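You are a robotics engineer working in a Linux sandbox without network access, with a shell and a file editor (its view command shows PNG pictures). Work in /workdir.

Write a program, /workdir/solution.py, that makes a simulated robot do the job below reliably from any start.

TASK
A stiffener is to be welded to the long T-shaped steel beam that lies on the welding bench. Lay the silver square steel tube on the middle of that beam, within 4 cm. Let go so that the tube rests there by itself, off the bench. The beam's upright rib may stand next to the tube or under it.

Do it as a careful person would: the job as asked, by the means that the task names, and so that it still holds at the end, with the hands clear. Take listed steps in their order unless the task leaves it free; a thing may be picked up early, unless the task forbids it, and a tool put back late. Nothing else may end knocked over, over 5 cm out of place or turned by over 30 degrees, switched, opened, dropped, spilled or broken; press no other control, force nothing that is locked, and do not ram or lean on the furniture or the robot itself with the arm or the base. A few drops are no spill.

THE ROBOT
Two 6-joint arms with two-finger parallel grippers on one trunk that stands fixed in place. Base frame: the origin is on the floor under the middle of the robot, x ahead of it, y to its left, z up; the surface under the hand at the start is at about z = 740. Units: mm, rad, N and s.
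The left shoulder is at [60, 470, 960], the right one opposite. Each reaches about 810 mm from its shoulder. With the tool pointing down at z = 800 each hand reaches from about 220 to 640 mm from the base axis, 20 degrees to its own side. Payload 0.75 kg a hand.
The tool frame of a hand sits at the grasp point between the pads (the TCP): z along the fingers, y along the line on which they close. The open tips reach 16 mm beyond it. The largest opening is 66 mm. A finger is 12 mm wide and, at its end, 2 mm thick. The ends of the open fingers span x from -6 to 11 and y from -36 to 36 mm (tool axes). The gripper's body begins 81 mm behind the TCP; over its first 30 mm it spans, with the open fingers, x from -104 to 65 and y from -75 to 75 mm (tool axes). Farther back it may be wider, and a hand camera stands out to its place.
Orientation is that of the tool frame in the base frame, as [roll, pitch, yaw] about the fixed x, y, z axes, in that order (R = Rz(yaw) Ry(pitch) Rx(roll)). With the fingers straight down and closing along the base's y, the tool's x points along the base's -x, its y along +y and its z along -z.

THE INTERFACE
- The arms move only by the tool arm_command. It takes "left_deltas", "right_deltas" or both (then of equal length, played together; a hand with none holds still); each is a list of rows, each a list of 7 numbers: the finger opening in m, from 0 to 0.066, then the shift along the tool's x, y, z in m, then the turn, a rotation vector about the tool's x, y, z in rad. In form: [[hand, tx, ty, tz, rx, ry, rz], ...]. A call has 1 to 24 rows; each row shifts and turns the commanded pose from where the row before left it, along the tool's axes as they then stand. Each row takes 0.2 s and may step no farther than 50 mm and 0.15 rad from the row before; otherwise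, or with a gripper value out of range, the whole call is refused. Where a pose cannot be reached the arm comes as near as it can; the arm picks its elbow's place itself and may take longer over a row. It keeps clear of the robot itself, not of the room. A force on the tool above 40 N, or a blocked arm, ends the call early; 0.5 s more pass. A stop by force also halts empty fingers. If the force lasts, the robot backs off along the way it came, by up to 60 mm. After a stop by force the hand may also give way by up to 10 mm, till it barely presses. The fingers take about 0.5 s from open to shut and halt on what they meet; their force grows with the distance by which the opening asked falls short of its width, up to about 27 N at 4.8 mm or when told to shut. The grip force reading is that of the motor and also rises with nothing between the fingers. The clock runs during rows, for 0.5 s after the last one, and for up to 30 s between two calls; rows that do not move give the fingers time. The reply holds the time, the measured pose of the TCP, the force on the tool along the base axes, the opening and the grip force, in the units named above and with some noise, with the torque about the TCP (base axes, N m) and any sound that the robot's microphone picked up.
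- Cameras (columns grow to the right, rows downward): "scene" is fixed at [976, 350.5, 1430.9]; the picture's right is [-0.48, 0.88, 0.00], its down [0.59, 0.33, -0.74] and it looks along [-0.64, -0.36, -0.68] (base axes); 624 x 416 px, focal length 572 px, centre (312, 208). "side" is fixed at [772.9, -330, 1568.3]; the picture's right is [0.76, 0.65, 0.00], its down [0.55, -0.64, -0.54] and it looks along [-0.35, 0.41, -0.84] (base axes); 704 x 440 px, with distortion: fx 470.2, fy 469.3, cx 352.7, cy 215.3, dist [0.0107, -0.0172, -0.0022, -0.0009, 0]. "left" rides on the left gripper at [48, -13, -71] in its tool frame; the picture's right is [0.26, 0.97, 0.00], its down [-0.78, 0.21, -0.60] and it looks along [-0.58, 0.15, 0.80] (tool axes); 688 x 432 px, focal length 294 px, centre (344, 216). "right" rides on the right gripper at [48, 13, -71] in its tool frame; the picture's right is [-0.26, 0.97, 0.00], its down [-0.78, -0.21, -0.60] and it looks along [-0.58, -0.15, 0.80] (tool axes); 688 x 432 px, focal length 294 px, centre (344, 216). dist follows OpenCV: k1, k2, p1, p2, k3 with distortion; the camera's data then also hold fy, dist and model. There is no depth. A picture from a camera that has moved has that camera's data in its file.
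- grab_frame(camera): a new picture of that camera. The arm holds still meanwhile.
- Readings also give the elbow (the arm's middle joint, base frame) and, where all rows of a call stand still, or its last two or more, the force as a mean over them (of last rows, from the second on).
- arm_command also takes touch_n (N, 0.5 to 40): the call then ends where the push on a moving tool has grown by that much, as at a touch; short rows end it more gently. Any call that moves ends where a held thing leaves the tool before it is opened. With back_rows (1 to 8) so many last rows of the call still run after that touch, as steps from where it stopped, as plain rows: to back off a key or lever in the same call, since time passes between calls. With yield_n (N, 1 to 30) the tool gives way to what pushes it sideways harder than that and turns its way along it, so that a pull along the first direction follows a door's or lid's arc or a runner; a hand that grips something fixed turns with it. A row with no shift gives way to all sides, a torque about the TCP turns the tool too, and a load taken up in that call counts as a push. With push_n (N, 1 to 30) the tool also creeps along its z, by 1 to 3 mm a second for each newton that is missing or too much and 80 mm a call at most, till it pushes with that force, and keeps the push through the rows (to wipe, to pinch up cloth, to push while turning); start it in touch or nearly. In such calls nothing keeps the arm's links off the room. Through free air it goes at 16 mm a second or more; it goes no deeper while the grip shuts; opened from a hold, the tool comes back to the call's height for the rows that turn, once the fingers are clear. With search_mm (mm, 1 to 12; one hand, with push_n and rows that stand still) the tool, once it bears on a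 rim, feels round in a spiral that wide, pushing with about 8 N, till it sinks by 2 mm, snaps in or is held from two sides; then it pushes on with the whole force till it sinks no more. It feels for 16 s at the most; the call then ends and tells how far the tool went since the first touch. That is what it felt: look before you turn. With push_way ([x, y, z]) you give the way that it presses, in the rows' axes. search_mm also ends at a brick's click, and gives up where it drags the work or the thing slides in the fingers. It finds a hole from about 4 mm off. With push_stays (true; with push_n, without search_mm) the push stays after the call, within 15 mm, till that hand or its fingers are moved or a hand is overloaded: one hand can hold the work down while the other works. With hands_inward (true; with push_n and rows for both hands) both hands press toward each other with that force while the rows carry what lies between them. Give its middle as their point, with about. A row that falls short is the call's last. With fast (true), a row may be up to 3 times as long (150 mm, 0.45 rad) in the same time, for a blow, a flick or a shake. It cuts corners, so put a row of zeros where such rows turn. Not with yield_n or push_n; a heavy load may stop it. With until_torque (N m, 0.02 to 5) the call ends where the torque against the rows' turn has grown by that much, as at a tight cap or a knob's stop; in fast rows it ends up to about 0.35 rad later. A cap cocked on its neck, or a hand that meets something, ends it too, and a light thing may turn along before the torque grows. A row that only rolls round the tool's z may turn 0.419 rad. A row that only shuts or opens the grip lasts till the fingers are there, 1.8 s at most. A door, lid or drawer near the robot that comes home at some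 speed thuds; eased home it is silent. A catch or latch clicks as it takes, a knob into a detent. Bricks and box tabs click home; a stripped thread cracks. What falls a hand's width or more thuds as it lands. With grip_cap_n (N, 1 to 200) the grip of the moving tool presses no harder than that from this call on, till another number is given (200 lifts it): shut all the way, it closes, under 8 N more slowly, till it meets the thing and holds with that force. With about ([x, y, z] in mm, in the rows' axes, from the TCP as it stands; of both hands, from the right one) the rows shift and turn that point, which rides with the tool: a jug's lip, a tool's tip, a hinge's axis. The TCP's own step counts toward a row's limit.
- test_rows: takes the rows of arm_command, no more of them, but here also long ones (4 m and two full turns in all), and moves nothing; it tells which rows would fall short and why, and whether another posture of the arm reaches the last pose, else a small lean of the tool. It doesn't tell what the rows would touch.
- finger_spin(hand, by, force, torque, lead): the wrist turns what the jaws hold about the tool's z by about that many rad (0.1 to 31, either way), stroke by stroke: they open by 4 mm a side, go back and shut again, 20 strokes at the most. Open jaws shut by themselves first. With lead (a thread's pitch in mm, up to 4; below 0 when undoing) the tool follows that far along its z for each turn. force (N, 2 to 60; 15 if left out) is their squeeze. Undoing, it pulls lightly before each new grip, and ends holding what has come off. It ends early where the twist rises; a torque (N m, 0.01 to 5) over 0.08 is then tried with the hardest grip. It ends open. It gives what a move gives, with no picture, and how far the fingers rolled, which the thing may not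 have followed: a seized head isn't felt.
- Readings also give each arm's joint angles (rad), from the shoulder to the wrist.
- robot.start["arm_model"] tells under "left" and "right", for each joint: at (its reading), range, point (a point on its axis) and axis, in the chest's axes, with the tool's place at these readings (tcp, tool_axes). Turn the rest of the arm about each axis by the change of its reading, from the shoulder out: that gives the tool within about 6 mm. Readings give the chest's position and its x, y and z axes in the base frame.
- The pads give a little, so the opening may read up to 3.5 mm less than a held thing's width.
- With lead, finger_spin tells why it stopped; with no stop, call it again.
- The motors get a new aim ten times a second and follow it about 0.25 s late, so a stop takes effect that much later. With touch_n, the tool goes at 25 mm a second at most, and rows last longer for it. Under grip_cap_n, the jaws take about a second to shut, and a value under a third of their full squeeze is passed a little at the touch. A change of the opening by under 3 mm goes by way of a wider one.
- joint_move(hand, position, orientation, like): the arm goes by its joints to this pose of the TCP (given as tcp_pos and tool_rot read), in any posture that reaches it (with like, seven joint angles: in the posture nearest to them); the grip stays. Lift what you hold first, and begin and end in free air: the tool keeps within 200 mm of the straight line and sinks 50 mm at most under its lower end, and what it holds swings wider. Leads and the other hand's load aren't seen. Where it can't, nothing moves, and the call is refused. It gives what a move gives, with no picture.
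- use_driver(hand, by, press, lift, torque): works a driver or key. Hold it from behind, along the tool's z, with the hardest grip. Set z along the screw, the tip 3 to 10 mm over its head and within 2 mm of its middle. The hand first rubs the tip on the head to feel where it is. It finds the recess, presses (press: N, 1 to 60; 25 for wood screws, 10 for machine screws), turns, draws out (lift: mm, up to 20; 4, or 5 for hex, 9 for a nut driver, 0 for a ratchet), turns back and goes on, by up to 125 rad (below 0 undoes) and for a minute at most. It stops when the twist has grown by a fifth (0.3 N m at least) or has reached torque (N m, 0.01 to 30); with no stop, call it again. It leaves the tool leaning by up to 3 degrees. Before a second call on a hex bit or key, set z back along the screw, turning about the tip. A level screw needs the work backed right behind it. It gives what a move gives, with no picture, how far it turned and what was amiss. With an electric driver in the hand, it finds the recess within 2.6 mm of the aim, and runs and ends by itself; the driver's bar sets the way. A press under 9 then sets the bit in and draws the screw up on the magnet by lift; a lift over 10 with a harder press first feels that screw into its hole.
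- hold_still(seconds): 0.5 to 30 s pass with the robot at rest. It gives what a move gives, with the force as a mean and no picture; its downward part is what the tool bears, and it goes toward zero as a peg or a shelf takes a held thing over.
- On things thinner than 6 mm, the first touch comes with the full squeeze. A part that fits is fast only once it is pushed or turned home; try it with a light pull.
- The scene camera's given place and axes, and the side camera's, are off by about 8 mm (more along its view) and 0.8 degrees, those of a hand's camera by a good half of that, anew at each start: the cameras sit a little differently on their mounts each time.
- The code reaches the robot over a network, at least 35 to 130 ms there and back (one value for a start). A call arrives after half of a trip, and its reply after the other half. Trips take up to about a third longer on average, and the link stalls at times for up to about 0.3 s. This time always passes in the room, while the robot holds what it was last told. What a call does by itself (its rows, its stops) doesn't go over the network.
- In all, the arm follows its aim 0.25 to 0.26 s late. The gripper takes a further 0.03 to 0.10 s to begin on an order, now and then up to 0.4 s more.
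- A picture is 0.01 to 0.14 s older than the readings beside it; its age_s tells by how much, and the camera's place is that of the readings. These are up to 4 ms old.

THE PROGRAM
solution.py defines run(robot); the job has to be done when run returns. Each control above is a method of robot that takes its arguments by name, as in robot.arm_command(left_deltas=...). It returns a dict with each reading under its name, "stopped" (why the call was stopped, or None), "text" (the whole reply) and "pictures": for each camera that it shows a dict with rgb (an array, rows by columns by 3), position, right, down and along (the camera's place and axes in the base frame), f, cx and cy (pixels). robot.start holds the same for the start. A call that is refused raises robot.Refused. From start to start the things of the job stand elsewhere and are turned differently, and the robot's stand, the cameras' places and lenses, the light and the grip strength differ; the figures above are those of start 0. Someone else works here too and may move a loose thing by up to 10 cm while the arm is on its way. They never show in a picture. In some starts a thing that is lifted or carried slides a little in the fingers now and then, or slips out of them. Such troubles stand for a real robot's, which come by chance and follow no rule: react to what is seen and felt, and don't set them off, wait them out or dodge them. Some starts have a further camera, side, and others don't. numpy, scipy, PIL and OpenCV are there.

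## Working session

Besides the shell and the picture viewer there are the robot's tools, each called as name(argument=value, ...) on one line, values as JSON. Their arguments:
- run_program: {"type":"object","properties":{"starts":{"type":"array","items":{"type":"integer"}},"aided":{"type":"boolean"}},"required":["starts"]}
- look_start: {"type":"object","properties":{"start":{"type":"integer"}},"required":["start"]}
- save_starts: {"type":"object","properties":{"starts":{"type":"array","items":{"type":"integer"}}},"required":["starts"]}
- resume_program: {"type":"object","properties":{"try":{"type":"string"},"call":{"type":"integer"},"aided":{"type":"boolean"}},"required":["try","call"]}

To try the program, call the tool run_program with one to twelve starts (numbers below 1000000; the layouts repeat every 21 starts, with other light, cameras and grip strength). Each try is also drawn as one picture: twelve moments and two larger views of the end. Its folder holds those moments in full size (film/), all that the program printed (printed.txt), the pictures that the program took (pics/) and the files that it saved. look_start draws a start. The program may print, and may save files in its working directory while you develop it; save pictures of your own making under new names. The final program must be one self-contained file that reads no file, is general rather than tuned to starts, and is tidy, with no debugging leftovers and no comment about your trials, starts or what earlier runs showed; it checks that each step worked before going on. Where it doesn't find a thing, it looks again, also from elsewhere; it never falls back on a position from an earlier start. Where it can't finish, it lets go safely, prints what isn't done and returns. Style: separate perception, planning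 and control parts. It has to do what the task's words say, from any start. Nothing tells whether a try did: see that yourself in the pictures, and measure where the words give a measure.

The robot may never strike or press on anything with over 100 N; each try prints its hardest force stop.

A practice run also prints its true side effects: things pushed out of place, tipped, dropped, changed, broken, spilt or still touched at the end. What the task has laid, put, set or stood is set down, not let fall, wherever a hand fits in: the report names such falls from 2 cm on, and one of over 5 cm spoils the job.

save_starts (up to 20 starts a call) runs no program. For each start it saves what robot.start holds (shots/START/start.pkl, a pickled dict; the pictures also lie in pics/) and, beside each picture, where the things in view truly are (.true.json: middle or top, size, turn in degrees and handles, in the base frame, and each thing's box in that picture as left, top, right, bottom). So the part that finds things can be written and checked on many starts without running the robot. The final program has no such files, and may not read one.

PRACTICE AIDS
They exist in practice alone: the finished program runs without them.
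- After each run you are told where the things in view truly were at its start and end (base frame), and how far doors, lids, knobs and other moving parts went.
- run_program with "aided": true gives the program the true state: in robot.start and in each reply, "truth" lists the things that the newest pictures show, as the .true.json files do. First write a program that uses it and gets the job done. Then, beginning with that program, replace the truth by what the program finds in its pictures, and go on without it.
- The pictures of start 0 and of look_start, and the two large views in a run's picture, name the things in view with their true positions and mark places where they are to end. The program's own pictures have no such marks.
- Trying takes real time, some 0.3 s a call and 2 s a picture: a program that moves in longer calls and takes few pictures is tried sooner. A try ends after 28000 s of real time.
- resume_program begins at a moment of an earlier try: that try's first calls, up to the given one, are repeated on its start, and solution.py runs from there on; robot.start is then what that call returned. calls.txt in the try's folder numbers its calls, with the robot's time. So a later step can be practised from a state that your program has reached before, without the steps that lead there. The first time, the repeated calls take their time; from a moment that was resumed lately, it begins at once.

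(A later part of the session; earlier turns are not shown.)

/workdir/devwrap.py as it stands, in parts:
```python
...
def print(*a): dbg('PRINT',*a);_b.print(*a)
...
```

run_program(starts=[201,202,203,204,205,206,207,208,209,210,211,212])

```text
start 201: the program ran to its end; ended at 80 s after 39 calls; force stops 0; side effects: none; picture: runs/022_start201/film.png
truly, at the start (base frame, mm): box tube middle [390.0, 150.0, 760.0], turned -70.0 degrees; tee beam middle [510.0, 50.0, 763.0], turned -90.0 degrees; gas nozzle middle [658.0, 331.0, 756.0], turned 50.0 degrees; welding torch middle [624.0, 494.0, 756.0], turned 50.0 degrees; torch trigger middle [626.0, 500.0, 756.0], turned to -0.0 degrees (shut 0.0, open 11.0); chipping hammer middle [782.0, 305.0, 753.0], turned 88.0 degrees; wire brush middle [600.0, -179.0, 754.0], turned 94.0 degrees; bright steel plate middle [650.0, 90.0, 743.0], turned -90.0 degrees; right bench drawer middle [402.0, 32.0, 638.0], slid to 0.0 (shut 0.0, open 360.0); dark steel plate middle [701.0, 90.0, 743.0], turned -90.0 degrees
truly, at the end (base frame, mm): box tube middle [490.0, 42.0, 766.0], turned -90.0 degrees; tee beam middle [513.0, 49.0, 763.0], turned -90.0 degrees; bright steel plate middle [650.0, 90.0, 743.0], turned -90.0 degrees; gas nozzle middle [658.0, 331.0, 756.0], turned 50.0 degrees; dark steel plate middle [701.0, 90.0, 743.0], turned -90.0 degrees; right bench drawer middle [402.0, 32.0, 638.0], slid to 0.0 (shut 0.0, open 360.0); chipping hammer middle [782.0, 305.0, 753.0], turned 88.0 degrees; wire brush middle [600.0, -179.0, 754.0], turned 94.0 degrees; torch trigger middle [626.0, 500.0, 756.0], turned to -0.0 degrees (shut 0.0, open 11.0); welding torch middle [624.0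, 494.0, 756.0], turned 50.0 degrees
truly, parts that move: torch trigger turns from 0 (shut) to 11 (open) degrees: -0 at the start, -0 to -0 on the way, -0 at the end; right bench drawer slides from 0 (shut) to 360 (open) mm: 0 at the start, 0 to 0 on the way, 0 at the end
Done: the tube rests on the flange, 22 mm beside the rib's middle and 7 mm along from the beam's middle.

start 202: the program ran to its end; ended at 82 s after 39 calls; force stops 0; side effects: none; picture: runs/022_start202/film.png
truly, at the start (base frame, mm): box tube middle [290.0, 100.0, 760.0], turned -70.0 degrees; tee beam middle [410.0, 0.0, 763.0], turned -90.0 degrees; gas nozzle middle [558.0, 281.0, 756.0], turned 50.0 degrees; wire brush middle [500.0, -229.0, 754.0], turned 94.0 degrees; bright steel plate middle [550.0, 40.0, 743.0], turned -90.0 degrees; torch trigger middle [526.0, 450.0, 756.0], turned to -0.0 degrees (shut 0.0, open 11.0); welding torch middle [524.0, 445.0, 756.0], turned 50.0 degrees; chipping hammer middle [682.0, 255.0, 753.0], turned 88.0 degrees; dark steel plate middle [601.0, 40.0, 743.0], turned -90.0 degrees; thick steel plate middle [650.0, -260.0, 745.0], turned -93.0 degrees
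truly, at the end (base frame, mm): box tube middle [388.0, -5.0, 766.0], turned -90.0 degrees; tee beam middle [411.0, -1.0, 763.0], turned -90.0 degrees; bright steel plate middle [550.0, 40.0, 743.0], turned -90.0 degrees; gas nozzle middle [558.0, 281.0, 756.0], turned 50.0 degrees; dark steel plate middle [601.0, 40.0, 743.0], turned -90.0 degrees; chipping hammer middle [682.0, 255.0, 753.0], turned 88.0 degrees; wire brush middle [500.0, -229.0, 754.0], turned 94.0 degrees; torch trigger middle [526.0, 450.0, 756.0], turned to -0.0 degrees (shut 0.0, open 11.0); welding torch middle [524.0, 445.0, 756.0], turned 50.0 degrees
truly, parts that move: torch trigger turns from 0 (shut) to 11 (open) degrees: -0 at the start, -0 to -0 on the way, -0 at the end
Done: the tube rests on the flange, 24 mm beside the rib's middle and 4 mm along from the beam's middle.

start 203: the program ran to its end; ended at 79 s after 39 calls; force stops 1, the hardest at 40 N; side effects: none; picture: runs/022_start203/film.png
truly, at the start (base frame, mm): box tube middle [340.0, 100.0, 760.0], turned -70.0 degrees; tee beam middle [460.0, 0.0, 763.0], turned -90.0 degrees; gas nozzle middle [608.0, 281.0, 756.0], turned 50.0 degrees; welding torch middle [574.0, 444.0, 756.0], turned 50.0 degrees; torch trigger middle [576.0, 450.0, 756.0], turned to -0.0 degrees (shut 0.0, open 11.0); wire brush middle [550.0, -229.0, 754.0], turned 94.0 degrees; bright steel plate middle [600.0, 40.0, 743.0], turned -90.0 degrees; chipping hammer middle [732.0, 255.0, 753.0], turned 88.0 degrees; dark steel plate middle [651.0, 40.0, 743.0], turned -90.0 degrees
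truly, at the end (base frame, mm): box tube middle [440.0, -1.0, 766.0], turned -90.0 degrees; tee beam middle [463.0, -2.0, 763.0], turned -90.0 degrees; bright steel plate middle [600.0, 40.0, 743.0], turned -90.0 degrees; gas nozzle middle [608.0, 281.0, 756.0], turned 50.0 degrees; dark steel plate middle [651.0, 40.0, 743.0], turned -90.0 degrees; chipping hammer middle [732.0, 255.0, 753.0], turned 88.0 degrees; torch trigger middle [576.0, 450.0, 756.0], turned to -0.0 degrees (shut 0.0, open 11.0); welding torch middle [574.0, 444.0, 756.0], turned 50.0 degrees; wire brush middle [550.0, -229.0, 754.0], turned 94.0 degrees
truly, parts that move: torch trigger turns from 0 (shut) to 11 (open) degrees: -0 at the start, -0 to -0 on the way, -0 at the end; right bench drawer slides from 0 (shut) to 360 (open) mm: 0 at the start, 0 to 0 on the way, 0 at the end
Done: the tube rests on the flange, 24 mm beside the rib's middle and 1 mm along from the beam's middle.

start 204: the program ran to its end; ended at 81 s after 40 calls; force stops 0; side effects: none; picture: runs/022_start204/film.png
truly, at the start (base frame, mm): box tube middle [290.0, 100.0, 760.0], turned -70.0 degrees; tee beam middle [410.0, 0.0, 763.0], turned -90.0 degrees; gas nozzle middle [558.0, 281.0, 756.0], turned 50.0 degrees; torch trigger middle [526.0, 450.0, 756.0], turned to -0.0 degrees (shut 0.0, open 11.0); welding torch middle [524.0, 444.0, 756.0], turned 50.0 degrees; wire brush middle [500.0, -229.0, 754.0], turned 94.0 degrees; bright steel plate middle [550.0, 40.0, 743.0], turned -90.0 degrees; chipping hammer middle [682.0, 255.0, 753.0], turned 88.0 degrees; dark steel plate middle [601.0, 40.0, 743.0], turned -90.0 degrees; thick steel plate middle [650.0,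 -260.0, 745.0], turned -93.0 degrees
truly, at the end (base frame, mm): box tube middle [388.0, -5.0, 766.0], turned -90.0 degrees; tee beam middle [411.0, -1.0, 763.0], turned -90.0 degrees; bright steel plate middle [550.0, 40.0, 743.0], turned -90.0 degrees; gas nozzle middle [558.0, 281.0, 756.0], turned 50.0 degrees; dark steel plate middle [601.0, 40.0, 743.0], turned -90.0 degrees; chipping hammer middle [682.0, 255.0, 753.0], turned 88.0 degrees; wire brush middle [500.0, -229.0, 754.0], turned 94.0 degrees; torch trigger middle [526.0, 450.0, 756.0], turned to -0.0 degrees (shut 0.0, open 11.0); welding torch middle [524.0, 444.0, 756.0], turned 50.0 degrees
truly, parts that move: torch trigger turns from 0 (shut) to 11 (open) degrees: -0 at the start, -0 to -0 on the way, -0 at the end
Done: the tube rests on the flange, 23 mm beside the rib's middle and 4 mm along from the beam's middle.

start 205: the program ran to its end; ended at 87 s after 42 calls; force stops 0; side effects: none; picture: runs/022_start205/film.png
truly, at the start (base frame, mm): box tube middle [290.0, 50.0, 760.0], turned -70.0 degrees; tee beam middle [410.0, -50.0, 763.0], turned -90.0 degrees; wire brush middle [500.0, -279.0, 754.0], turned 94.0 degrees; gas nozzle middle [558.0, 231.0, 756.0], turned 50.0 degrees; bright steel plate middle [550.0, -10.0, 743.0], turned -90.0 degrees; dark steel plate middle [601.0, -10.0, 743.0], turned -90.0 degrees; torch trigger middle [526.0, 400.0, 756.0], turned to -0.0 degrees (shut 0.0, open 11.0); welding torch middle [524.0, 395.0, 756.0], turned 50.0 degrees; chipping hammer middle [682.0, 205.0, 753.0], turned 88.0 degrees
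truly, at the end (base frame, mm): box tube middle [389.0, -47.0, 766.0], turned -90.0 degrees; tee beam middle [412.0, -49.0, 763.0], turned -90.0 degrees; wire brush middle [500.0, -279.0, 754.0], turned 94.0 degrees; bright steel plate middle [550.0, -10.0, 743.0], turned -90.0 degrees; dark steel plate middle [601.0, -10.0, 743.0], turned -90.0 degrees; thick steel plate middle [650.0, -310.0, 745.0], turned -93.0 degrees; welding torch middle [524.0, 395.0, 756.0], turned 50.0 degrees; torch trigger middle [526.0, 400.0, 756.0], turned to -0.0 degrees (shut 0.0, open 11.0); gas nozzle middle [558.0, 231.0, 756.0], turned 50.0 degrees
truly, parts that move: torch trigger turns from 0 (shut) to 11 (open) degrees: -0 at the start, -0 to -0 on the way, -0 at the end
Done: the tube rests on the flange, 22 mm beside the rib's middle and 2 mm along from the beam's middle.

start 206: the program ran to its end; ended at 84 s after 43 calls; force stops 0; side effects: none; picture: runs/022_start206/film.png
truly, at the start (base frame, mm): box tube middle [340.0, 100.0, 760.0], turned -70.0 degrees; tee beam middle [460.0, 0.0, 763.0], turned -90.0 degrees; gas nozzle middle [608.0, 281.0, 756.0], turned 50.0 degrees; wire brush middle [550.0, -229.0, 754.0], turned 94.0 degrees; welding torch middle [574.0, 444.0, 756.0], turned 50.0 degrees; torch trigger middle [576.0, 450.0, 756.0], turned to -0.0 degrees (shut 0.0, open 11.0); bright steel plate middle [600.0, 40.0, 743.0], turned -90.0 degrees; chipping hammer middle [732.0, 255.0, 753.0], turned 88.0 degrees; dark steel plate middle [651.0, 40.0, 743.0], turned -90.0 degrees
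truly, at the end (base frame, mm): box tube middle [440.0, -7.0, 766.0], turned -90.0 degrees; tee beam middle [463.0, -2.0, 763.0], turned -90.0 degrees; bright steel plate middle [600.0, 40.0, 743.0], turned -90.0 degrees; gas nozzle middle [608.0, 281.0, 756.0], turned 50.0 degrees; dark steel plate middle [651.0, 40.0, 743.0], turned -90.0 degrees; chipping hammer middle [732.0, 255.0, 753.0], turned 88.0 degrees; wire brush middle [550.0, -229.0, 754.0], turned 94.0 degrees; torch trigger middle [576.0, 450.0, 756.0], turned to -0.0 degrees (shut 0.0, open 11.0); welding torch middle [574.0, 444.0, 756.0], turned 50.0 degrees
truly, parts that move: torch trigger turns from 0 (shut) to 11 (open) degrees: -0 at the start, -0 to -0 on the way, -0 at the end; right bench drawer slides from 0 (shut) to 360 (open) mm: 0 at the start, 0 to 0 on the way, 0 at the end
Done: the tube rests on the flange, 22 mm beside the rib's middle and 3 mm along from the beam's middle.

start 207: the program ran to its end; ended at 79 s after 39 calls; force stops 0; side effects: none; picture: runs/022_start207/film.png
truly, at the start (base frame, mm): box tube middle [290.0, 50.0, 760.0], turned -70.0 degrees; tee beam middle [410.0, -50.0, 763.0], turned -90.0 degrees; wire brush middle [500.0, -279.0, 754.0], turned 94.0 degrees; gas nozzle middle [558.0, 231.0, 756.0], turned 50.0 degrees; bright steel plate middle [550.0, -10.0, 743.0], turned -90.0 degrees; thick steel plate middle [650.0, -310.0, 745.0], turned -93.0 degrees; dark steel plate middle [601.0, -10.0, 743.0], turned -90.0 degrees; torch trigger middle [526.0, 400.0, 756.0], turned to -0.0 degrees (shut 0.0, open 11.0); welding torch middle [524.0, 395.0, 756.0], turned 50.0 degrees
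truly, at the end (base frame, mm): box tube middle [390.0, -38.0, 766.0], turned -90.0 degrees; tee beam middle [413.0, -48.0, 763.0], turned -90.0 degrees; wire brush middle [500.0, -279.0, 754.0], turned 94.0 degrees; bright steel plate middle [550.0, -10.0, 743.0], turned -90.0 degrees; dark steel plate middle [601.0, -10.0, 743.0], turned -90.0 degrees; thick steel plate middle [650.0, -310.0, 745.0], turned -93.0 degrees; welding torch middle [524.0, 395.0, 756.0], turned 50.0 degrees; torch trigger middle [526.0, 400.0, 756.0], turned to -0.0 degrees (shut 0.0, open 11.0); gas nozzle middle [558.0, 231.0, 756.0], turned 50.0 degrees
truly, parts that move: torch trigger turns from 0 (shut) to 11 (open) degrees: -0 at the start, -0 to -0 on the way, -0 at the end
Done: the tube rests on the flange, 21 mm beside the rib's middle and 6 mm along from the beam's middle.

start 208: the program ran to its end; ended at 83 s after 41 calls; force stops 0; side effects: none; picture: runs/022_start208/film.png
truly, at the start (base frame, mm): box tube middle [290.0, 50.0, 760.0], turned -70.0 degrees; tee beam middle [410.0, -50.0, 763.0], turned -90.0 degrees; gas nozzle middle [558.0, 231.0, 756.0], turned 50.0 degrees; torch trigger middle [526.0, 400.0, 756.0], turned to -0.0 degrees (shut 0.0, open 11.0); welding torch middle [524.0, 394.0, 756.0], turned 50.0 degrees; bright steel plate middle [550.0, -10.0, 743.0], turned -90.0 degrees; wire brush middle [500.0, -279.0, 754.0], turned 94.0 degrees; chipping hammer middle [682.0, 205.0, 753.0], turned 88.0 degrees; dark steel plate middle [601.0, -10.0, 743.0], turned -90.0 degrees
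truly, at the end (base frame, mm): box tube middle [390.0, -49.0, 766.0], turned -90.0 degrees; tee beam middle [413.0, -49.0, 763.0], turned -90.0 degrees; wire brush middle [500.0, -279.0, 754.0], turned 94.0 degrees; bright steel plate middle [550.0, -10.0, 743.0], turned -90.0 degrees; dark steel plate middle [601.0, -10.0, 743.0], turned -90.0 degrees; thick steel plate middle [650.0, -310.0, 745.0], turned -93.0 degrees; welding torch middle [524.0, 394.0, 756.0], turned 50.0 degrees; torch trigger middle [526.0, 400.0, 756.0], turned to -0.0 degrees (shut 0.0, open 11.0); gas nozzle middle [558.0, 231.0, 756.0], turned 50.0 degrees
truly, parts that move: torch trigger turns from 0 (shut) to 11 (open) degrees: -0 at the start, -0 to -0 on the way, -0 at the end
Done: the tube rests on the flange, 21 mm beside the rib's middle and 1 mm along from the beam's middle.

start 209: the program ran to its end; ended at 87 s after 43 calls; force stops 0; side effects: none; picture: runs/022_start209/film.png
truly, at the start (base frame, mm): box tube middle [290.0, 50.0, 760.0], turned -70.0 degrees; tee beam middle [410.0, -50.0, 763.0], turned -90.0 degrees; wire brush middle [500.0, -279.0, 754.0], turned 94.0 degrees; thick steel plate middle [650.0, -310.0, 745.0], turned -93.0 degrees; bright steel plate middle [550.0, -10.0, 743.0], turned -90.0 degrees; dark steel plate middle [601.0, -10.0, 743.0], turned -90.0 degrees; gas nozzle middle [558.0, 231.0, 756.0], turned 50.0 degrees; torch trigger middle [526.0, 400.0, 756.0], turned to -0.0 degrees (shut 0.0, open 11.0); welding torch middle [524.0, 395.0, 756.0], turned 50.0 degrees; chipping hammer middle [682.0, 205.0, 753.0], turned 88.0 degrees
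truly, at the end (base frame, mm): box tube middle [389.0, -50.0, 766.0], turned -90.0 degrees; tee beam middle [412.0, -49.0, 763.0], turned -90.0 degrees; wire brush middle [500.0, -279.0, 754.0], turned 94.0 degrees; bright steel plate middle [550.0, -10.0, 743.0], turned -90.0 degrees; dark steel plate middle [601.0, -10.0, 743.0], turned -90.0 degrees; thick steel plate middle [650.0, -310.0, 745.0], turned -93.0 degrees; welding torch middle [524.0, 395.0, 756.0], turned 50.0 degrees; torch trigger middle [526.0, 400.0, 756.0], turned to -0.0 degrees (shut 0.0, open 11.0); gas nozzle middle [558.0, 231.0, 756.0], turned 50.0 degrees
truly, parts that move: torch trigger turns from 0 (shut) to 11 (open) degrees: -0 at the start, -0 to -0 on the way, -0 at the end
Done: the tube rests on the flange, 21 mm beside the rib's middle and 1 mm along from the beam's middle.

start 210: the program ran to its end; ended at 81 s after 41 calls; force stops 0; side effects: none; picture: runs/022_start210/film.png
truly, at the start (base frame, mm): box tube middle [390.0, 150.0, 760.0], turned -70.0 degrees; tee beam middle [510.0, 50.0, 763.0], turned -90.0 degrees; gas nozzle middle [658.0, 331.0, 756.0], turned 50.0 degrees; welding torch middle [624.0, 494.0, 756.0], turned 50.0 degrees; torch trigger middle [626.0, 500.0, 756.0], turned to -0.0 degrees (shut 0.0, open 11.0); wire brush middle [600.0, -179.0, 754.0], turned 94.0 degrees; chipping hammer middle [782.0, 305.0, 753.0], turned 88.0 degrees; bright steel plate middle [650.0, 90.0, 743.0], turned -90.0 degrees; dark steel plate middle [701.0, 90.0, 743.0], turned -90.0 degrees
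truly, at the end (base frame, mm): box tube middle [491.0, 50.0, 766.0], turned -90.0 degrees; tee beam middle [514.0, 48.0, 763.0], turned -90.0 degrees; bright steel plate middle [650.0, 90.0, 743.0], turned -90.0 degrees; gas nozzle middle [658.0, 331.0, 756.0], turned 50.0 degrees; dark steel plate middle [701.0, 90.0, 743.0], turned -90.0 degrees; chipping hammer middle [782.0, 305.0, 753.0], turned 88.0 degrees; torch trigger middle [626.0, 500.0, 756.0], turned to -0.0 degrees (shut 0.0, open 11.0); welding torch middle [624.0, 494.0, 756.0], turned 50.0 degrees; wire brush middle [600.0, -179.0, 754.0], turned 94.0 degrees
truly, parts that move: torch trigger turns from 0 (shut) to 11 (open) degrees: -0 at the start, -0 to -0 on the way, -0 at the end; right bench drawer slides from 0 (shut) to 360 (open) mm: 0 at the start, 0 to 0 on the way, 0 at the end
Done: the tube rests on the flange, 21 mm beside the rib's middle and 0 mm along from the beam's middle.

start 211: the program ran to its end; ended at 84 s after 40 calls; force stops 0; side effects: none; picture: runs/022_start211/film.png
truly, at the start (base frame, mm): box tube middle [290.0, 100.0, 760.0], turned -70.0 degrees; tee beam middle [410.0, 0.0, 763.0], turned -90.0 degrees; wire brush middle [500.0, -229.0, 754.0], turned 94.0 degrees; gas nozzle middle [558.0, 281.0, 756.0], turned 50.0 degrees; bright steel plate middle [550.0, 40.0, 743.0], turned -90.0 degrees; welding torch middle [524.0, 444.0, 756.0], turned 50.0 degrees; chipping hammer middle [682.0, 255.0, 753.0], turned 88.0 degrees; dark steel plate middle [601.0, 40.0, 743.0], turned -90.0 degrees; thick steel plate middle [650.0, -260.0, 745.0], turned -93.0 degrees
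truly, at the end (base frame, mm): box tube middle [389.0, 4.0, 766.0], turned -90.0 degrees; tee beam middle [412.0, -1.0, 763.0], turned -90.0 degrees; bright steel plate middle [550.0, 40.0, 743.0], turned -90.0 degrees; gas nozzle middle [558.0, 281.0, 756.0], turned 50.0 degrees; dark steel plate middle [601.0, 40.0, 743.0], turned -90.0 degrees; chipping hammer middle [682.0, 255.0, 753.0], turned 88.0 degrees; wire brush middle [500.0, -229.0, 754.0], turned 94.0 degrees; welding torch middle [524.0, 444.0, 756.0], turned 50.0 degrees
truly, parts that move: torch trigger turns from 0 (shut) to 11 (open) degrees: -0 at the start, -0 to -0 on the way, -0 at the end
Done: the tube rests on the flange, 22 mm beside the rib's middle and 4 mm along from the beam's middle.

start 212: the program ran to its end; ended at 79 s after 40 calls; force stops 0; side effects: none; picture: runs/022_start212/film.png
truly, at the start (base frame, mm): box tube middle [340.0, 100.0, 760.0], turned -70.0 degrees; tee beam middle [460.0, 0.0, 763.0], turned -90.0 degrees; gas nozzle middle [608.0, 281.0, 756.0], turned 50.0 degrees; bright steel plate middle [600.0, 40.0, 743.0], turned -90.0 degrees; wire brush middle [550.0, -229.0, 754.0], turned 94.0 degrees; dark steel plate middle [651.0, 40.0, 743.0], turned -90.0 degrees; torch trigger middle [576.0, 450.0, 756.0], turned to -0.0 degrees (shut 0.0, open 11.0); welding torch middle [574.0, 445.0, 756.0], turned 50.0 degrees; chipping hammer middle [732.0, 255.0, 753.0], turned 88.0 degrees
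truly, at the end (base frame, mm): box tube middle [439.0, -9.0, 766.0], turned -90.0 degrees; tee beam middle [462.0, -1.0, 763.0], turned -90.0 degrees; bright steel plate middle [600.0, 40.0, 743.0], turned -90.0 degrees; gas nozzle middle [608.0, 281.0, 756.0], turned 50.0 degrees; dark steel plate middle [651.0, 40.0, 743.0], turned -90.0 degrees; chipping hammer middle [732.0, 255.0, 753.0], turned 88.0 degrees; torch trigger middle [576.0, 450.0, 756.0], turned to -0.0 degrees (shut 0.0, open 11.0); wire brush middle [550.0, -229.0, 754.0], turned 94.0 degrees; welding torch middle [574.0, 445.0, 756.0], turned 50.0 degrees
truly, parts that move: torch trigger turns from 0 (shut) to 11 (open) degrees: -0 at the start, -0 to -0 on the way, -0 at the end; right bench drawer slides from 0 (shut) to 360 (open) mm: 0 at the start, 0 to 0 on the way, 0 at the end
Done: the tube rests on the flange, 24 mm beside the rib's middle and 6 mm along from the beam's middle.
```

```bash
cd /workdir && md5sum solution.py main.py && ls runs | tail -14 && cat runs/022_start203/printed.txt && grep -n -i "stop" runs/022_start203/calls.txt | cut -c1-300
```

```text
5c1266d0fcc3435239dca409c33406e9  solution.py
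5c1266d0fcc3435239dca409c33406e9  main.py
021_start35
021_start36
022_start201
022_start202
022_start203
022_start204
022_start205
022_start206
022_start207
022_start208
022_start209
022_start210
022_start211
022_start212
Done: the tube rests on the flange, 24 mm beside the rib's middle and 1 mm along from the beam's middle.
```

View /workdir/runs/022_start203/film.png

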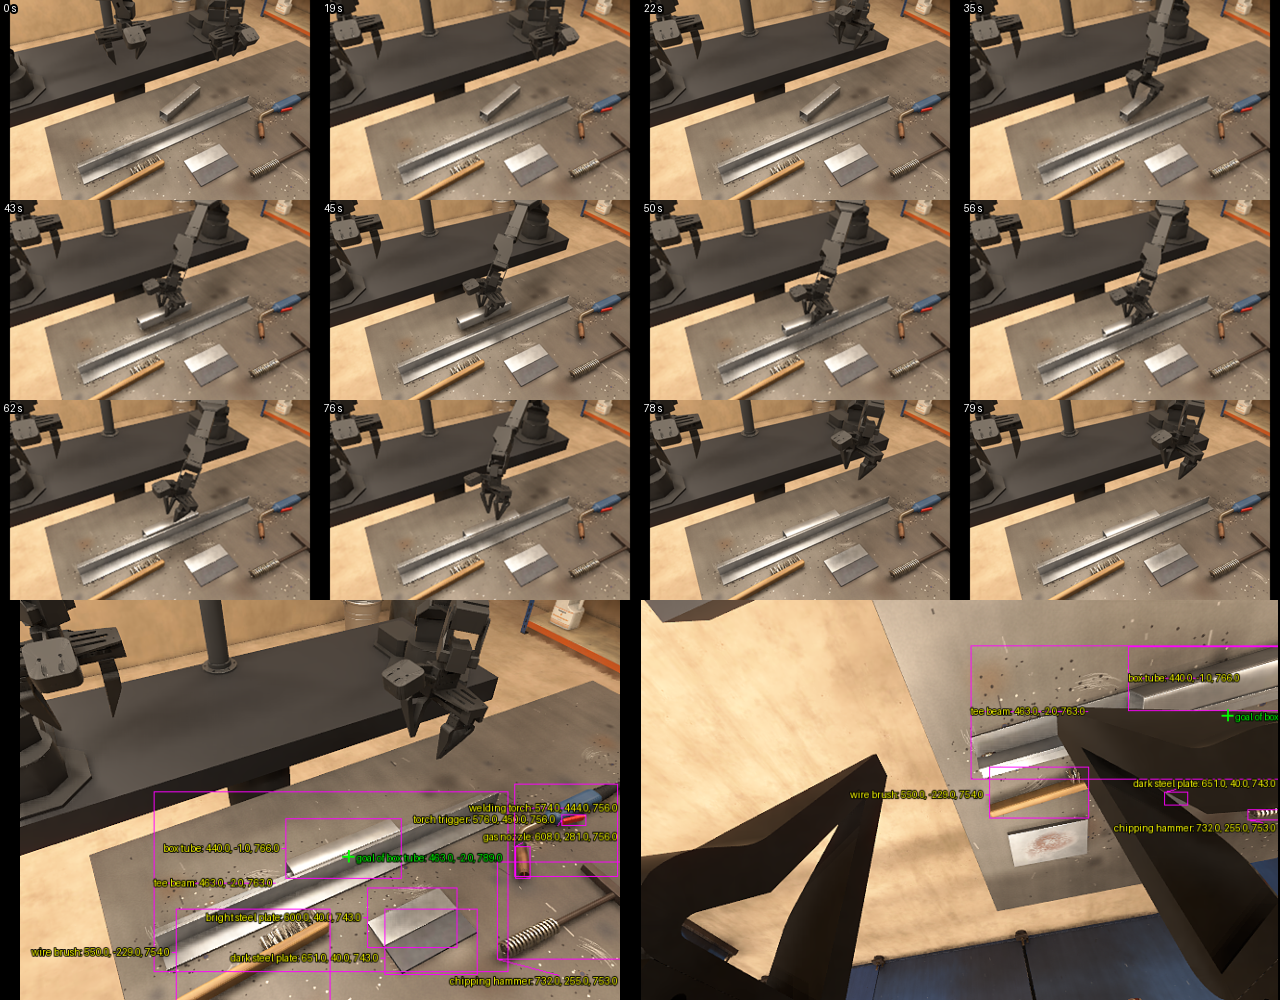

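run_program(starts=[3013,3014,3015,3016,3017,3018,3019,3020,3021,3022,3023,3024])

```text
start 3013: the program ran to its end; ended at 77 s after 41 calls; force stops 0; side effects: none; picture: runs/023_start3013/film.png
truly, at the start (base frame, mm): box tube middle [290.0, 100.0, 760.0], turned -70.0 degrees; tee beam middle [410.0, 0.0, 763.0], turned -90.0 degrees; gas nozzle middle [558.0, 281.0, 756.0], turned 50.0 degrees; welding torch middle [524.0, 444.0, 756.0], turned 50.0 degrees; chipping hammer middle [682.0, 255.0, 753.0], turned 88.0 degrees; wire brush middle [500.0, -229.0, 754.0], turned 94.0 degrees; bright steel plate middle [550.0, 40.0, 743.0], turned -90.0 degrees; dark steel plate middle [601.0, 40.0, 743.0], turned -90.0 degrees
truly, at the end (base frame, mm): box tube middle [389.0, -7.0, 766.0], turned -90.0 degrees; tee beam middle [412.0, -1.0, 763.0], turned -90.0 degrees; bright steel plate middle [550.0, 40.0, 743.0], turned -90.0 degrees; dark steel plate middle [601.0, 40.0, 743.0], turned -90.0 degrees; chipping hammer middle [682.0, 255.0, 753.0], turned 88.0 degrees; wire brush middle [500.0, -229.0, 754.0], turned 94.0 degrees; welding torch middle [524.0, 444.0, 756.0], turned 50.0 degrees
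truly, parts that move: torch trigger turns from 0 (shut) to 11 (open) degrees: -0 at the start, -0 to -0 on the way, -0 at the end
Done: the tube rests on the flange, 23 mm beside the rib's middle and 7 mm along from the beam's middle.

start 3014: the program ran to its end; ended at 80 s after 44 calls; force stops 0; side effects: none; picture: runs/023_start3014/film.png
truly, at the start (base frame, mm): box tube middle [340.0, 100.0, 760.0], turned -70.0 degrees; tee beam middle [460.0, 0.0, 763.0], turned -90.0 degrees; gas nozzle middle [608.0, 281.0, 756.0], turned 50.0 degrees; bright steel plate middle [600.0, 40.0, 743.0], turned -90.0 degrees; wire brush middle [550.0, -229.0, 754.0], turned 94.0 degrees; dark steel plate middle [651.0, 40.0, 743.0], turned -90.0 degrees; torch trigger middle [576.0, 450.0, 756.0], turned to -0.0 degrees (shut 0.0, open 11.0); welding torch middle [574.0, 444.0, 756.0], turned 50.0 degrees; chipping hammer middle [732.0, 255.0, 753.0], turned 88.0 degrees
truly, at the end (base frame, mm): box tube middle [440.0, -10.0, 766.0], turned -90.0 degrees; tee beam middle [463.0, -2.0, 763.0], turned -90.0 degrees; bright steel plate middle [600.0, 40.0, 743.0], turned -90.0 degrees; gas nozzle middle [608.0, 281.0, 756.0], turned 50.0 degrees; dark steel plate middle [651.0, 40.0, 743.0], turned -90.0 degrees; chipping hammer middle [732.0, 255.0, 753.0], turned 88.0 degrees; wire brush middle [550.0, -229.0, 754.0], turned 94.0 degrees; torch trigger middle [576.0, 450.0, 756.0], turned to -0.0 degrees (shut 0.0, open 11.0); welding torch middle [574.0, 444.0, 756.0], turned 50.0 degrees
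truly, parts that move: torch trigger turns from 0 (shut) to 11 (open) degrees: -0 at the start, -0 to -0 on the way, -0 at the end; right bench drawer slides from 0 (shut) to 360 (open) mm: 0 at the start, 0 to 0 on the way, 0 at the end
Done: the tube rests on the flange, 23 mm beside the rib's middle and 7 mm along from the beam's middle.

start 3015: the program ran to its end; ended at 82 s after 40 calls; force stops 1, the hardest at 40 N; side effects: none; picture: runs/023_start3015/film.png
truly, at the start (base frame, mm): box tube middle [390.0, 150.0, 760.0], turned -70.0 degrees; tee beam middle [510.0, 50.0, 763.0], turned -90.0 degrees; gas nozzle middle [658.0, 331.0, 756.0], turned 50.0 degrees; bright steel plate middle [650.0, 90.0, 743.0], turned -90.0 degrees; wire brush middle [600.0, -179.0, 754.0], turned 94.0 degrees; dark steel plate middle [701.0, 90.0, 743.0], turned -90.0 degrees; welding torch middle [624.0, 494.0, 756.0], turned 50.0 degrees; torch trigger middle [626.0, 500.0, 756.0], turned to -0.0 degrees (shut 0.0, open 11.0)
truly, at the end (base frame, mm): box tube middle [490.0, 40.0, 766.0], turned -90.0 degrees; tee beam middle [513.0, 48.0, 763.0], turned -90.0 degrees; bright steel plate middle [650.0, 90.0, 743.0], turned -90.0 degrees; gas nozzle middle [658.0, 331.0, 756.0], turned 50.0 degrees; dark steel plate middle [701.0, 90.0, 743.0], turned -90.0 degrees; chipping hammer middle [782.0, 305.0, 753.0], turned 88.0 degrees; wire brush middle [600.0, -179.0, 754.0], turned 94.0 degrees; torch trigger middle [626.0, 500.0, 756.0], turned to -0.0 degrees (shut 0.0, open 11.0); welding torch middle [624.0, 494.0, 756.0], turned 50.0 degrees
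truly, parts that move: torch trigger turns from 0 (shut) to 11 (open) degrees: -0 at the start, -0 to -0 on the way, -0 at the end; right bench drawer slides from 0 (shut) to 360 (open) mm: 0 at the start, 0 to 0 on the way, 0 at the end
Done: the tube rests on the flange, 25 mm beside the rib's middle and 6 mm along from the beam's middle.

start 3016: the program ran to its end; ended at 73 s after 40 calls; force stops 1, the hardest at 40 N; side effects: none; picture: runs/023_start3016/film.png
truly, at the start (base frame, mm): box tube middle [290.0, 100.0, 760.0], turned -70.0 degrees; tee beam middle [410.0, 0.0, 763.0], turned -90.0 degrees; gas nozzle middle [558.0, 281.0, 756.0], turned 50.0 degrees; bright steel plate middle [550.0, 40.0, 743.0], turned -90.0 degrees; wire brush middle [500.0, -229.0, 754.0], turned 94.0 degrees; dark steel plate middle [601.0, 40.0, 743.0], turned -90.0 degrees; torch trigger middle [526.0, 450.0, 756.0], turned to -0.0 degrees (shut 0.0, open 11.0); chipping hammer middle [682.0, 255.0, 753.0], turned 88.0 degrees; welding torch middle [524.0, 445.0, 756.0], turned 50.0 degrees
truly, at the end (base frame, mm): box tube middle [389.0, 2.0, 766.0], turned -90.0 degrees; tee beam middle [412.0, -2.0, 763.0], turned -90.0 degrees; bright steel plate middle [550.0, 40.0, 743.0], turned -90.0 degrees; gas nozzle middle [558.0, 281.0, 756.0], turned 50.0 degrees; dark steel plate middle [601.0, 40.0, 743.0], turned -90.0 degrees; chipping hammer middle [682.0, 255.0, 753.0], turned 88.0 degrees; torch trigger middle [526.0, 450.0, 756.0], turned to -0.0 degrees (shut 0.0, open 11.0); wire brush middle [500.0, -229.0, 754.0], turned 94.0 degrees; welding torch middle [524.0, 445.0, 756.0], turned 50.0 degrees
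truly, parts that move: torch trigger turns from 0 (shut) to 11 (open) degrees: -0 at the start, -0 to -0 on the way, -0 at the end
Done: the tube rests on the flange, 23 mm beside the rib's middle and 3 mm along from the beam's middle.

start 3017: the program ran to its end; ended at 71 s after 41 calls; force stops 0; side effects: none; picture: runs/023_start3017/film.png
truly, at the start (base frame, mm): box tube middle [340.0, 100.0, 760.0], turned -70.0 degrees; tee beam middle [460.0, 0.0, 763.0], turned -90.0 degrees; gas nozzle middle [608.0, 281.0, 756.0], turned 50.0 degrees; bright steel plate middle [600.0, 40.0, 743.0], turned -90.0 degrees; torch trigger middle [576.0, 450.0, 756.0], turned to -0.0 degrees (shut 0.0, open 11.0); welding torch middle [574.0, 444.0, 756.0], turned 50.0 degrees; dark steel plate middle [651.0, 40.0, 743.0], turned -90.0 degrees; wire brush middle [550.0, -229.0, 754.0], turned 94.0 degrees; chipping hammer middle [732.0, 255.0, 753.0], turned 88.0 degrees
truly, at the end (base frame, mm): box tube middle [439.0, -1.0, 766.0], turned -90.0 degrees; tee beam middle [462.0, -1.0, 763.0], turned -90.0 degrees; bright steel plate middle [600.0, 40.0, 743.0], turned -90.0 degrees; gas nozzle middle [608.0, 281.0, 756.0], turned 50.0 degrees; dark steel plate middle [651.0, 40.0, 743.0], turned -90.0 degrees; chipping hammer middle [732.0, 255.0, 753.0], turned 88.0 degrees; torch trigger middle [576.0, 450.0, 756.0], turned to -0.0 degrees (shut 0.0, open 11.0); welding torch middle [574.0, 444.0, 756.0], turned 50.0 degrees; wire brush middle [550.0, -229.0, 754.0], turned 94.0 degrees
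truly, parts that move: torch trigger turns from 0 (shut) to 11 (open) degrees: -0 at the start, -0 to -0 on the way, -0 at the end; right bench drawer slides from 0 (shut) to 360 (open) mm: 0 at the start, 0 to 0 on the way, 0 at the end
Done: the tube rests on the flange, 22 mm beside the rib's middle and 0 mm along from the beam's middle.

start 3018: the program ran to its end; ended at 86 s after 42 calls; force stops 0; side effects: none; picture: runs/023_start3018/film.png
truly, at the start (base frame, mm): box tube middle [290.0, 100.0, 760.0], turned -70.0 degrees; tee beam middle [410.0, 0.0, 763.0], turned -90.0 degrees; wire brush middle [500.0, -229.0, 754.0], turned 94.0 degrees; gas nozzle middle [558.0, 281.0, 756.0], turned 50.0 degrees; bright steel plate middle [550.0, 40.0, 743.0], turned -90.0 degrees; dark steel plate middle [601.0, 40.0, 743.0], turned -90.0 degrees; torch trigger middle [526.0, 450.0, 756.0], turned to -0.0 degrees (shut 0.0, open 11.0); welding torch middle [524.0, 445.0, 756.0], turned 50.0 degrees; thick steel plate middle [650.0, -260.0, 745.0], turned -93.0 degrees; chipping hammer middle [682.0, 255.0, 753.0], turned 88.0 degrees
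truly, at the end (base frame, mm): box tube middle [389.0, -10.0, 766.0], turned -90.0 degrees; tee beam middle [412.0, -1.0, 763.0], turned -90.0 degrees; bright steel plate middle [550.0, 40.0, 743.0], turned -90.0 degrees; gas nozzle middle [558.0, 281.0, 756.0], turned 50.0 degrees; dark steel plate middle [601.0, 40.0, 743.0], turned -90.0 degrees; chipping hammer middle [682.0, 255.0, 753.0], turned 88.0 degrees; wire brush middle [500.0, -229.0, 754.0], turned 94.0 degrees; torch trigger middle [526.0, 450.0, 756.0], turned to -0.0 degrees (shut 0.0, open 11.0); welding torch middle [524.0, 445.0, 756.0], turned 50.0 degrees
truly, parts that move: torch trigger turns from 0 (shut) to 11 (open) degrees: -0 at the start, -0 to -0 on the way, -0 at the end
Done: the tube rests on the flange, 23 mm beside the rib's middle and 7 mm along from the beam's middle.

start 3019: the program ran to its end; ended at 77 s after 41 calls; force stops 0; side effects: none; picture: runs/023_start3019/film.png
truly, at the start (base frame, mm): box tube middle [290.0, 50.0, 760.0], turned -70.0 degrees; tee beam middle [410.0, -50.0, 763.0], turned -90.0 degrees; wire brush middle [500.0, -279.0, 754.0], turned 94.0 degrees; bright steel plate middle [550.0, -10.0, 743.0], turned -90.0 degrees; dark steel plate middle [601.0, -10.0, 743.0], turned -90.0 degrees; gas nozzle middle [558.0, 231.0, 756.0], turned 50.0 degrees; thick steel plate middle [650.0, -310.0, 745.0], turned -93.0 degrees; torch trigger middle [526.0, 400.0, 756.0], turned to -0.0 degrees (shut 0.0, open 11.0)
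truly, at the end (base frame, mm): box tube middle [390.0, -48.0, 766.0], turned -90.0 degrees; tee beam middle [413.0, -49.0, 763.0], turned -90.0 degrees; wire brush middle [500.0, -279.0, 754.0], turned 94.0 degrees; bright steel plate middle [550.0, -10.0, 743.0], turned -90.0 degrees; dark steel plate middle [601.0, -10.0, 743.0], turned -90.0 degrees; thick steel plate middle [650.0, -310.0, 745.0], turned -93.0 degrees; welding torch middle [524.0, 394.0, 756.0], turned 50.0 degrees; torch trigger middle [526.0, 400.0, 756.0], turned to -0.0 degrees (shut 0.0, open 11.0); gas nozzle middle [558.0, 231.0, 756.0], turned 50.0 degrees
truly, parts that move: torch trigger turns from 0 (shut) to 11 (open) degrees: -0 at the start, -0 to -0 on the way, -0 at the end
Done: the tube rests on the flange, 23 mm beside the rib's middle and 1 mm along from the beam's middle.

start 3020: the program ran to its end; ended at 81 s after 41 calls; force stops 0; side effects: none; picture: runs/023_start3020/film.png
truly, at the start (base frame, mm): box tube middle [340.0, 100.0, 760.0], turned -70.0 degrees; tee beam middle [460.0, 0.0, 763.0], turned -90.0 degrees; wire brush middle [550.0, -229.0, 754.0], turned 94.0 degrees; bright steel plate middle [600.0, 40.0, 743.0], turned -90.0 degrees; gas nozzle middle [608.0, 281.0, 756.0], turned 50.0 degrees; dark steel plate middle [651.0, 40.0, 743.0], turned -90.0 degrees; torch trigger middle [576.0, 450.0, 756.0], turned to -0.0 degrees (shut 0.0, open 11.0); thick steel plate middle [700.0, -260.0, 745.0], turned -93.0 degrees; welding torch middle [574.0, 444.0, 756.0], turned 50.0 degrees; chipping hammer middle [732.0, 255.0, 753.0], turned 88.0 degrees
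truly, at the end (base frame, mm): box tube middle [439.0, -10.0, 766.0], turned -90.0 degrees; tee beam middle [462.0, -1.0, 763.0], turned -90.0 degrees; bright steel plate middle [600.0, 40.0, 743.0], turned -90.0 degrees; dark steel plate middle [651.0, 40.0, 743.0], turned -90.0 degrees; chipping hammer middle [732.0, 255.0, 753.0], turned 88.0 degrees; wire brush middle [550.0, -229.0, 754.0], turned 94.0 degrees; torch trigger middle [576.0, 450.0, 756.0], turned to -0.0 degrees (shut 0.0, open 11.0); welding torch middle [574.0, 444.0, 756.0], turned 50.0 degrees
truly, parts that move: torch trigger turns from 0 (shut) to 11 (open) degrees: -0 at the start, -0 to -0 on the way, -0 at the end; right bench drawer slides from 0 (shut) to 360 (open) mm: 0 at the start, 0 to 0 on the way, 0 at the end
Done: the tube rests on the flange, 24 mm beside the rib's middle and 7 mm along from the beam's middle.

start 3021: the program ran to its end; ended at 82 s after 41 calls; force stops 0; side effects: none; picture: runs/023_start3021/film.png
truly, at the start (base frame, mm): box tube middle [290.0, 50.0, 760.0], turned -70.0 degrees; tee beam middle [410.0, -50.0, 763.0], turned -90.0 degrees; gas nozzle middle [558.0, 231.0, 756.0], turned 50.0 degrees; wire brush middle [500.0, -279.0, 754.0], turned 94.0 degrees; torch trigger middle [526.0, 400.0, 756.0], turned to -0.0 degrees (shut 0.0, open 11.0); bright steel plate middle [550.0, -10.0, 743.0], turned -90.0 degrees; welding torch middle [524.0, 395.0, 756.0], turned 50.0 degrees; chipping hammer middle [682.0, 205.0, 753.0], turned 88.0 degrees; dark steel plate middle [601.0, -10.0, 743.0], turned -90.0 degrees
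truly, at the end (base frame, mm): box tube middle [389.0, -46.0, 766.0], turned -90.0 degrees; tee beam middle [412.0, -49.0, 763.0], turned -90.0 degrees; wire brush middle [500.0, -279.0, 754.0], turned 94.0 degrees; bright steel plate middle [550.0, -10.0, 743.0], turned -90.0 degrees; dark steel plate middle [601.0, -10.0, 743.0], turned -90.0 degrees; thick steel plate middle [650.0, -310.0, 745.0], turned -93.0 degrees; welding torch middle [524.0, 395.0, 756.0], turned 50.0 degrees; torch trigger middle [526.0, 400.0, 756.0], turned to -0.0 degrees (shut 0.0, open 11.0); gas nozzle middle [558.0, 231.0, 756.0], turned 50.0 degrees
truly, parts that move: torch trigger turns from 0 (shut) to 11 (open) degrees: -0 at the start, -0 to -0 on the way, -0 at the end
Done: the tube rests on the flange, 25 mm beside the rib's middle and 6 mm along from the beam's middle.

start 3022: the program ran to its end; ended at 77 s after 41 calls; force stops 0; side effects: none; picture: runs/023_start3022/film.png
truly, at the start (base frame, mm): box tube middle [290.0, 50.0, 760.0], turned -70.0 degrees; tee beam middle [410.0, -50.0, 763.0], turned -90.0 degrees; wire brush middle [500.0, -279.0, 754.0], turned 94.0 degrees; bright steel plate middle [550.0, -10.0, 743.0], turned -90.0 degrees; gas nozzle middle [558.0, 231.0, 756.0], turned 50.0 degrees; dark steel plate middle [601.0, -10.0, 743.0], turned -90.0 degrees; torch trigger middle [526.0, 400.0, 756.0], turned to -0.0 degrees (shut 0.0, open 11.0); welding torch middle [524.0, 395.0, 756.0], turned 50.0 degrees; thick steel plate middle [650.0, -310.0, 745.0], turned -93.0 degrees; chipping hammer middle [682.0, 205.0, 753.0], turned 88.0 degrees
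truly, at the end (base frame, mm): box tube middle [388.0, -41.0, 766.0], turned -90.0 degrees; tee beam middle [411.0, -49.0, 763.0], turned -90.0 degrees; wire brush middle [500.0, -279.0, 754.0], turned 94.0 degrees; bright steel plate middle [550.0, -10.0, 743.0], turned -90.0 degrees; dark steel plate middle [601.0, -10.0, 743.0], turned -90.0 degrees; thick steel plate middle [650.0, -310.0, 745.0], turned -93.0 degrees; welding torch middle [524.0, 395.0, 756.0], turned 50.0 degrees; torch trigger middle [526.0, 400.0, 756.0], turned to -0.0 degrees (shut 0.0, open 11.0); gas nozzle middle [558.0, 231.0, 756.0], turned 50.0 degrees
truly, parts that move: torch trigger turns from 0 (shut) to 11 (open) degrees: -0 at the start, -0 to -0 on the way, -0 at the end
Done: the tube rests on the flange, 23 mm beside the rib's middle and 8 mm along from the beam's middle.

start 3023: the program ran to its end; ended at 77 s after 41 calls; force stops 0; side effects: none; picture: runs/023_start3023/film.png
truly, at the start (base frame, mm): box tube middle [290.0, 50.0, 760.0], turned -70.0 degrees; tee beam middle [410.0, -50.0, 763.0], turned -90.0 degrees; wire brush middle [500.0, -279.0, 754.0], turned 94.0 degrees; gas nozzle middle [558.0, 231.0, 756.0], turned 50.0 degrees; bright steel plate middle [550.0, -10.0, 743.0], turned -90.0 degrees; dark steel plate middle [601.0, -10.0, 743.0], turned -90.0 degrees; torch trigger middle [526.0, 400.0, 756.0], turned to -0.0 degrees (shut 0.0, open 11.0); welding torch middle [524.0, 395.0, 756.0], turned 50.0 degrees; chipping hammer middle [682.0, 205.0, 753.0], turned 88.0 degrees
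truly, at the end (base frame, mm): box tube middle [389.0, -49.0, 766.0], turned -90.0 degrees; tee beam middle [412.0, -49.0, 763.0], turned -90.0 degrees; wire brush middle [500.0, -279.0, 754.0], turned 94.0 degrees; bright steel plate middle [550.0, -10.0, 743.0], turned -90.0 degrees; thick steel plate middle [650.0, -310.0, 745.0], turned -93.0 degrees; dark steel plate middle [601.0, -10.0, 743.0], turned -90.0 degrees; welding torch middle [524.0, 395.0, 756.0], turned 50.0 degrees; torch trigger middle [526.0, 400.0, 756.0], turned to -0.0 degrees (shut 0.0, open 11.0); gas nozzle middle [558.0, 231.0, 756.0], turned 50.0 degrees
truly, parts that move: torch trigger turns from 0 (shut) to 11 (open) degrees: -0 at the start, -0 to -0 on the way, -0 at the end
Done: the tube rests on the flange, 22 mm beside the rib's middle and 0 mm along from the beam's middle.

start 3024: the program ran to its end; ended at 73 s after 41 calls; force stops 0; side effects: none; picture: runs/023_start3024/film.png
truly, at the start (base frame, mm): box tube middle [390.0, 150.0, 760.0], turned -70.0 degrees; tee beam middle [510.0, 50.0, 763.0], turned -90.0 degrees; welding torch middle [624.0, 494.0, 756.0], turned 50.0 degrees; gas nozzle middle [658.0, 331.0, 756.0], turned 50.0 degrees; torch trigger middle [626.0, 500.0, 756.0], turned to -0.0 degrees (shut 0.0, open 11.0); wire brush middle [600.0, -179.0, 754.0], turned 94.0 degrees; bright steel plate middle [650.0, 90.0, 743.0], turned -90.0 degrees
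truly, at the end (base frame, mm): box tube middle [490.0, 42.0, 766.0], turned -90.0 degrees; tee beam middle [513.0, 48.0, 763.0], turned -90.0 degrees; bright steel plate middle [650.0, 90.0, 743.0], turned -90.0 degrees; gas nozzle middle [658.0, 331.0, 756.0], turned 50.0 degrees; dark steel plate middle [701.0, 90.0, 743.0], turned -90.0 degrees; chipping hammer middle [782.0, 305.0, 753.0], turned 88.0 degrees; wire brush middle [600.0, -179.0, 754.0], turned 94.0 degrees; torch trigger middle [626.0, 500.0, 756.0], turned to -0.0 degrees (shut 0.0, open 11.0); welding torch middle [624.0, 494.0, 756.0], turned 50.0 degrees
truly, parts that move: torch trigger turns from 0 (shut) to 11 (open) degrees: -0 at the start, -0 to -0 on the way, -0 at the end; right bench drawer slides from 0 (shut) to 360 (open) mm: 0 at the start, 0 to 0 on the way, 0 at the end
Done: the tube rests on the flange, 23 mm beside the rib's middle and 3 mm along from the beam's middle.
```

```bash
cd /workdir; md5sum solution.py; cat runs/02[23]_*/printed.txt | grep -c Done; grep -l Setback runs/02[23]_*/printed.txt; ls runs/023_start3015; sed -n 1,45p runs/023_start3015/calls.txt | cut -c1-160
python - <<'E'
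import numpy as np
d=[((490,42),(513,49)),((388,-5),(411,-1)),((440,-1),(463,-2)),((388,-5),(411,-1)),((389,-47),(412,-49)),((440,-7),(463,-2)),((390,-38),(413,-48)),((390,-49),(413,-49)),((389,-50),(412,-49)),((491,50),(514,48)),((389,4),(412,-1)),((439,-9),(462,-1)),
((389,-7),(412,-1)),((440,-10),(463,-2)),((490,40),(513,48)),((389,2),(412,-2)),((439,-1),(462,-1)),((389,-10),(412,-1)),((390,-48),(413,-49)),((439,-10),(462,-1)),((389,-46),(412,-49)),((388,-41),(411,-49)),((389,-49),(412,-49)),((490,42),(513,48))]
a=np.array(d,float); h=np.linalg.norm(a[:,0]-a[:,1],axis=1)
print(len(a),h.min(),h.max(),np.hypot(h,23).max())
E
```

```text
5c1266d0fcc3435239dca409c33406e9  solution.py
24
calls.txt
film
film.png
pics
printed.txt
solution.py
1 18.7 s arm_command
2 22.2 s arm_command
3 22.3 s grab_frame
4 23.1 s grab_frame
5 23.9 s grab_frame
6 30.3 s arm_command
7 30.4 s grab_frame
8 32.8 s arm_command
9 33.0 s grab_frame
10 36.5 s arm_command
11 37.7 s arm_command
12 37.9 s grab_frame
13 40.2 s arm_command
14 41.5 s arm_command
15 41.6 s grab_frame
16 45.3 s arm_command
17 45.5 s grab_frame
18 47.2 s grab_frame
19 47.9 s grab_frame
20 51.9 s arm_command
21 52.0 s grab_frame
22 55.4 s arm_command
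23 56.5 s arm_command
24 58.1 s arm_command
25 58.9 s arm_command
26 59.1 s grab_frame
27 61.9 s arm_command
28 64.6 s arm_command
29 65.6 s arm_command
30 67.2 s arm_command
31 67.3 s grab_frame
32 71.2 s arm_command
33 72.5 s arm_command
34 75.2 s arm_command
35 76.3 s arm_command
36 78.0 s arm_command
37 80.0 s arm_command
38 80.2 s grab_frame
39 80.8 s grab_frame
40 81.5 s grab_frame
24 23.0 25.079872407968907 34.02939905434711
```

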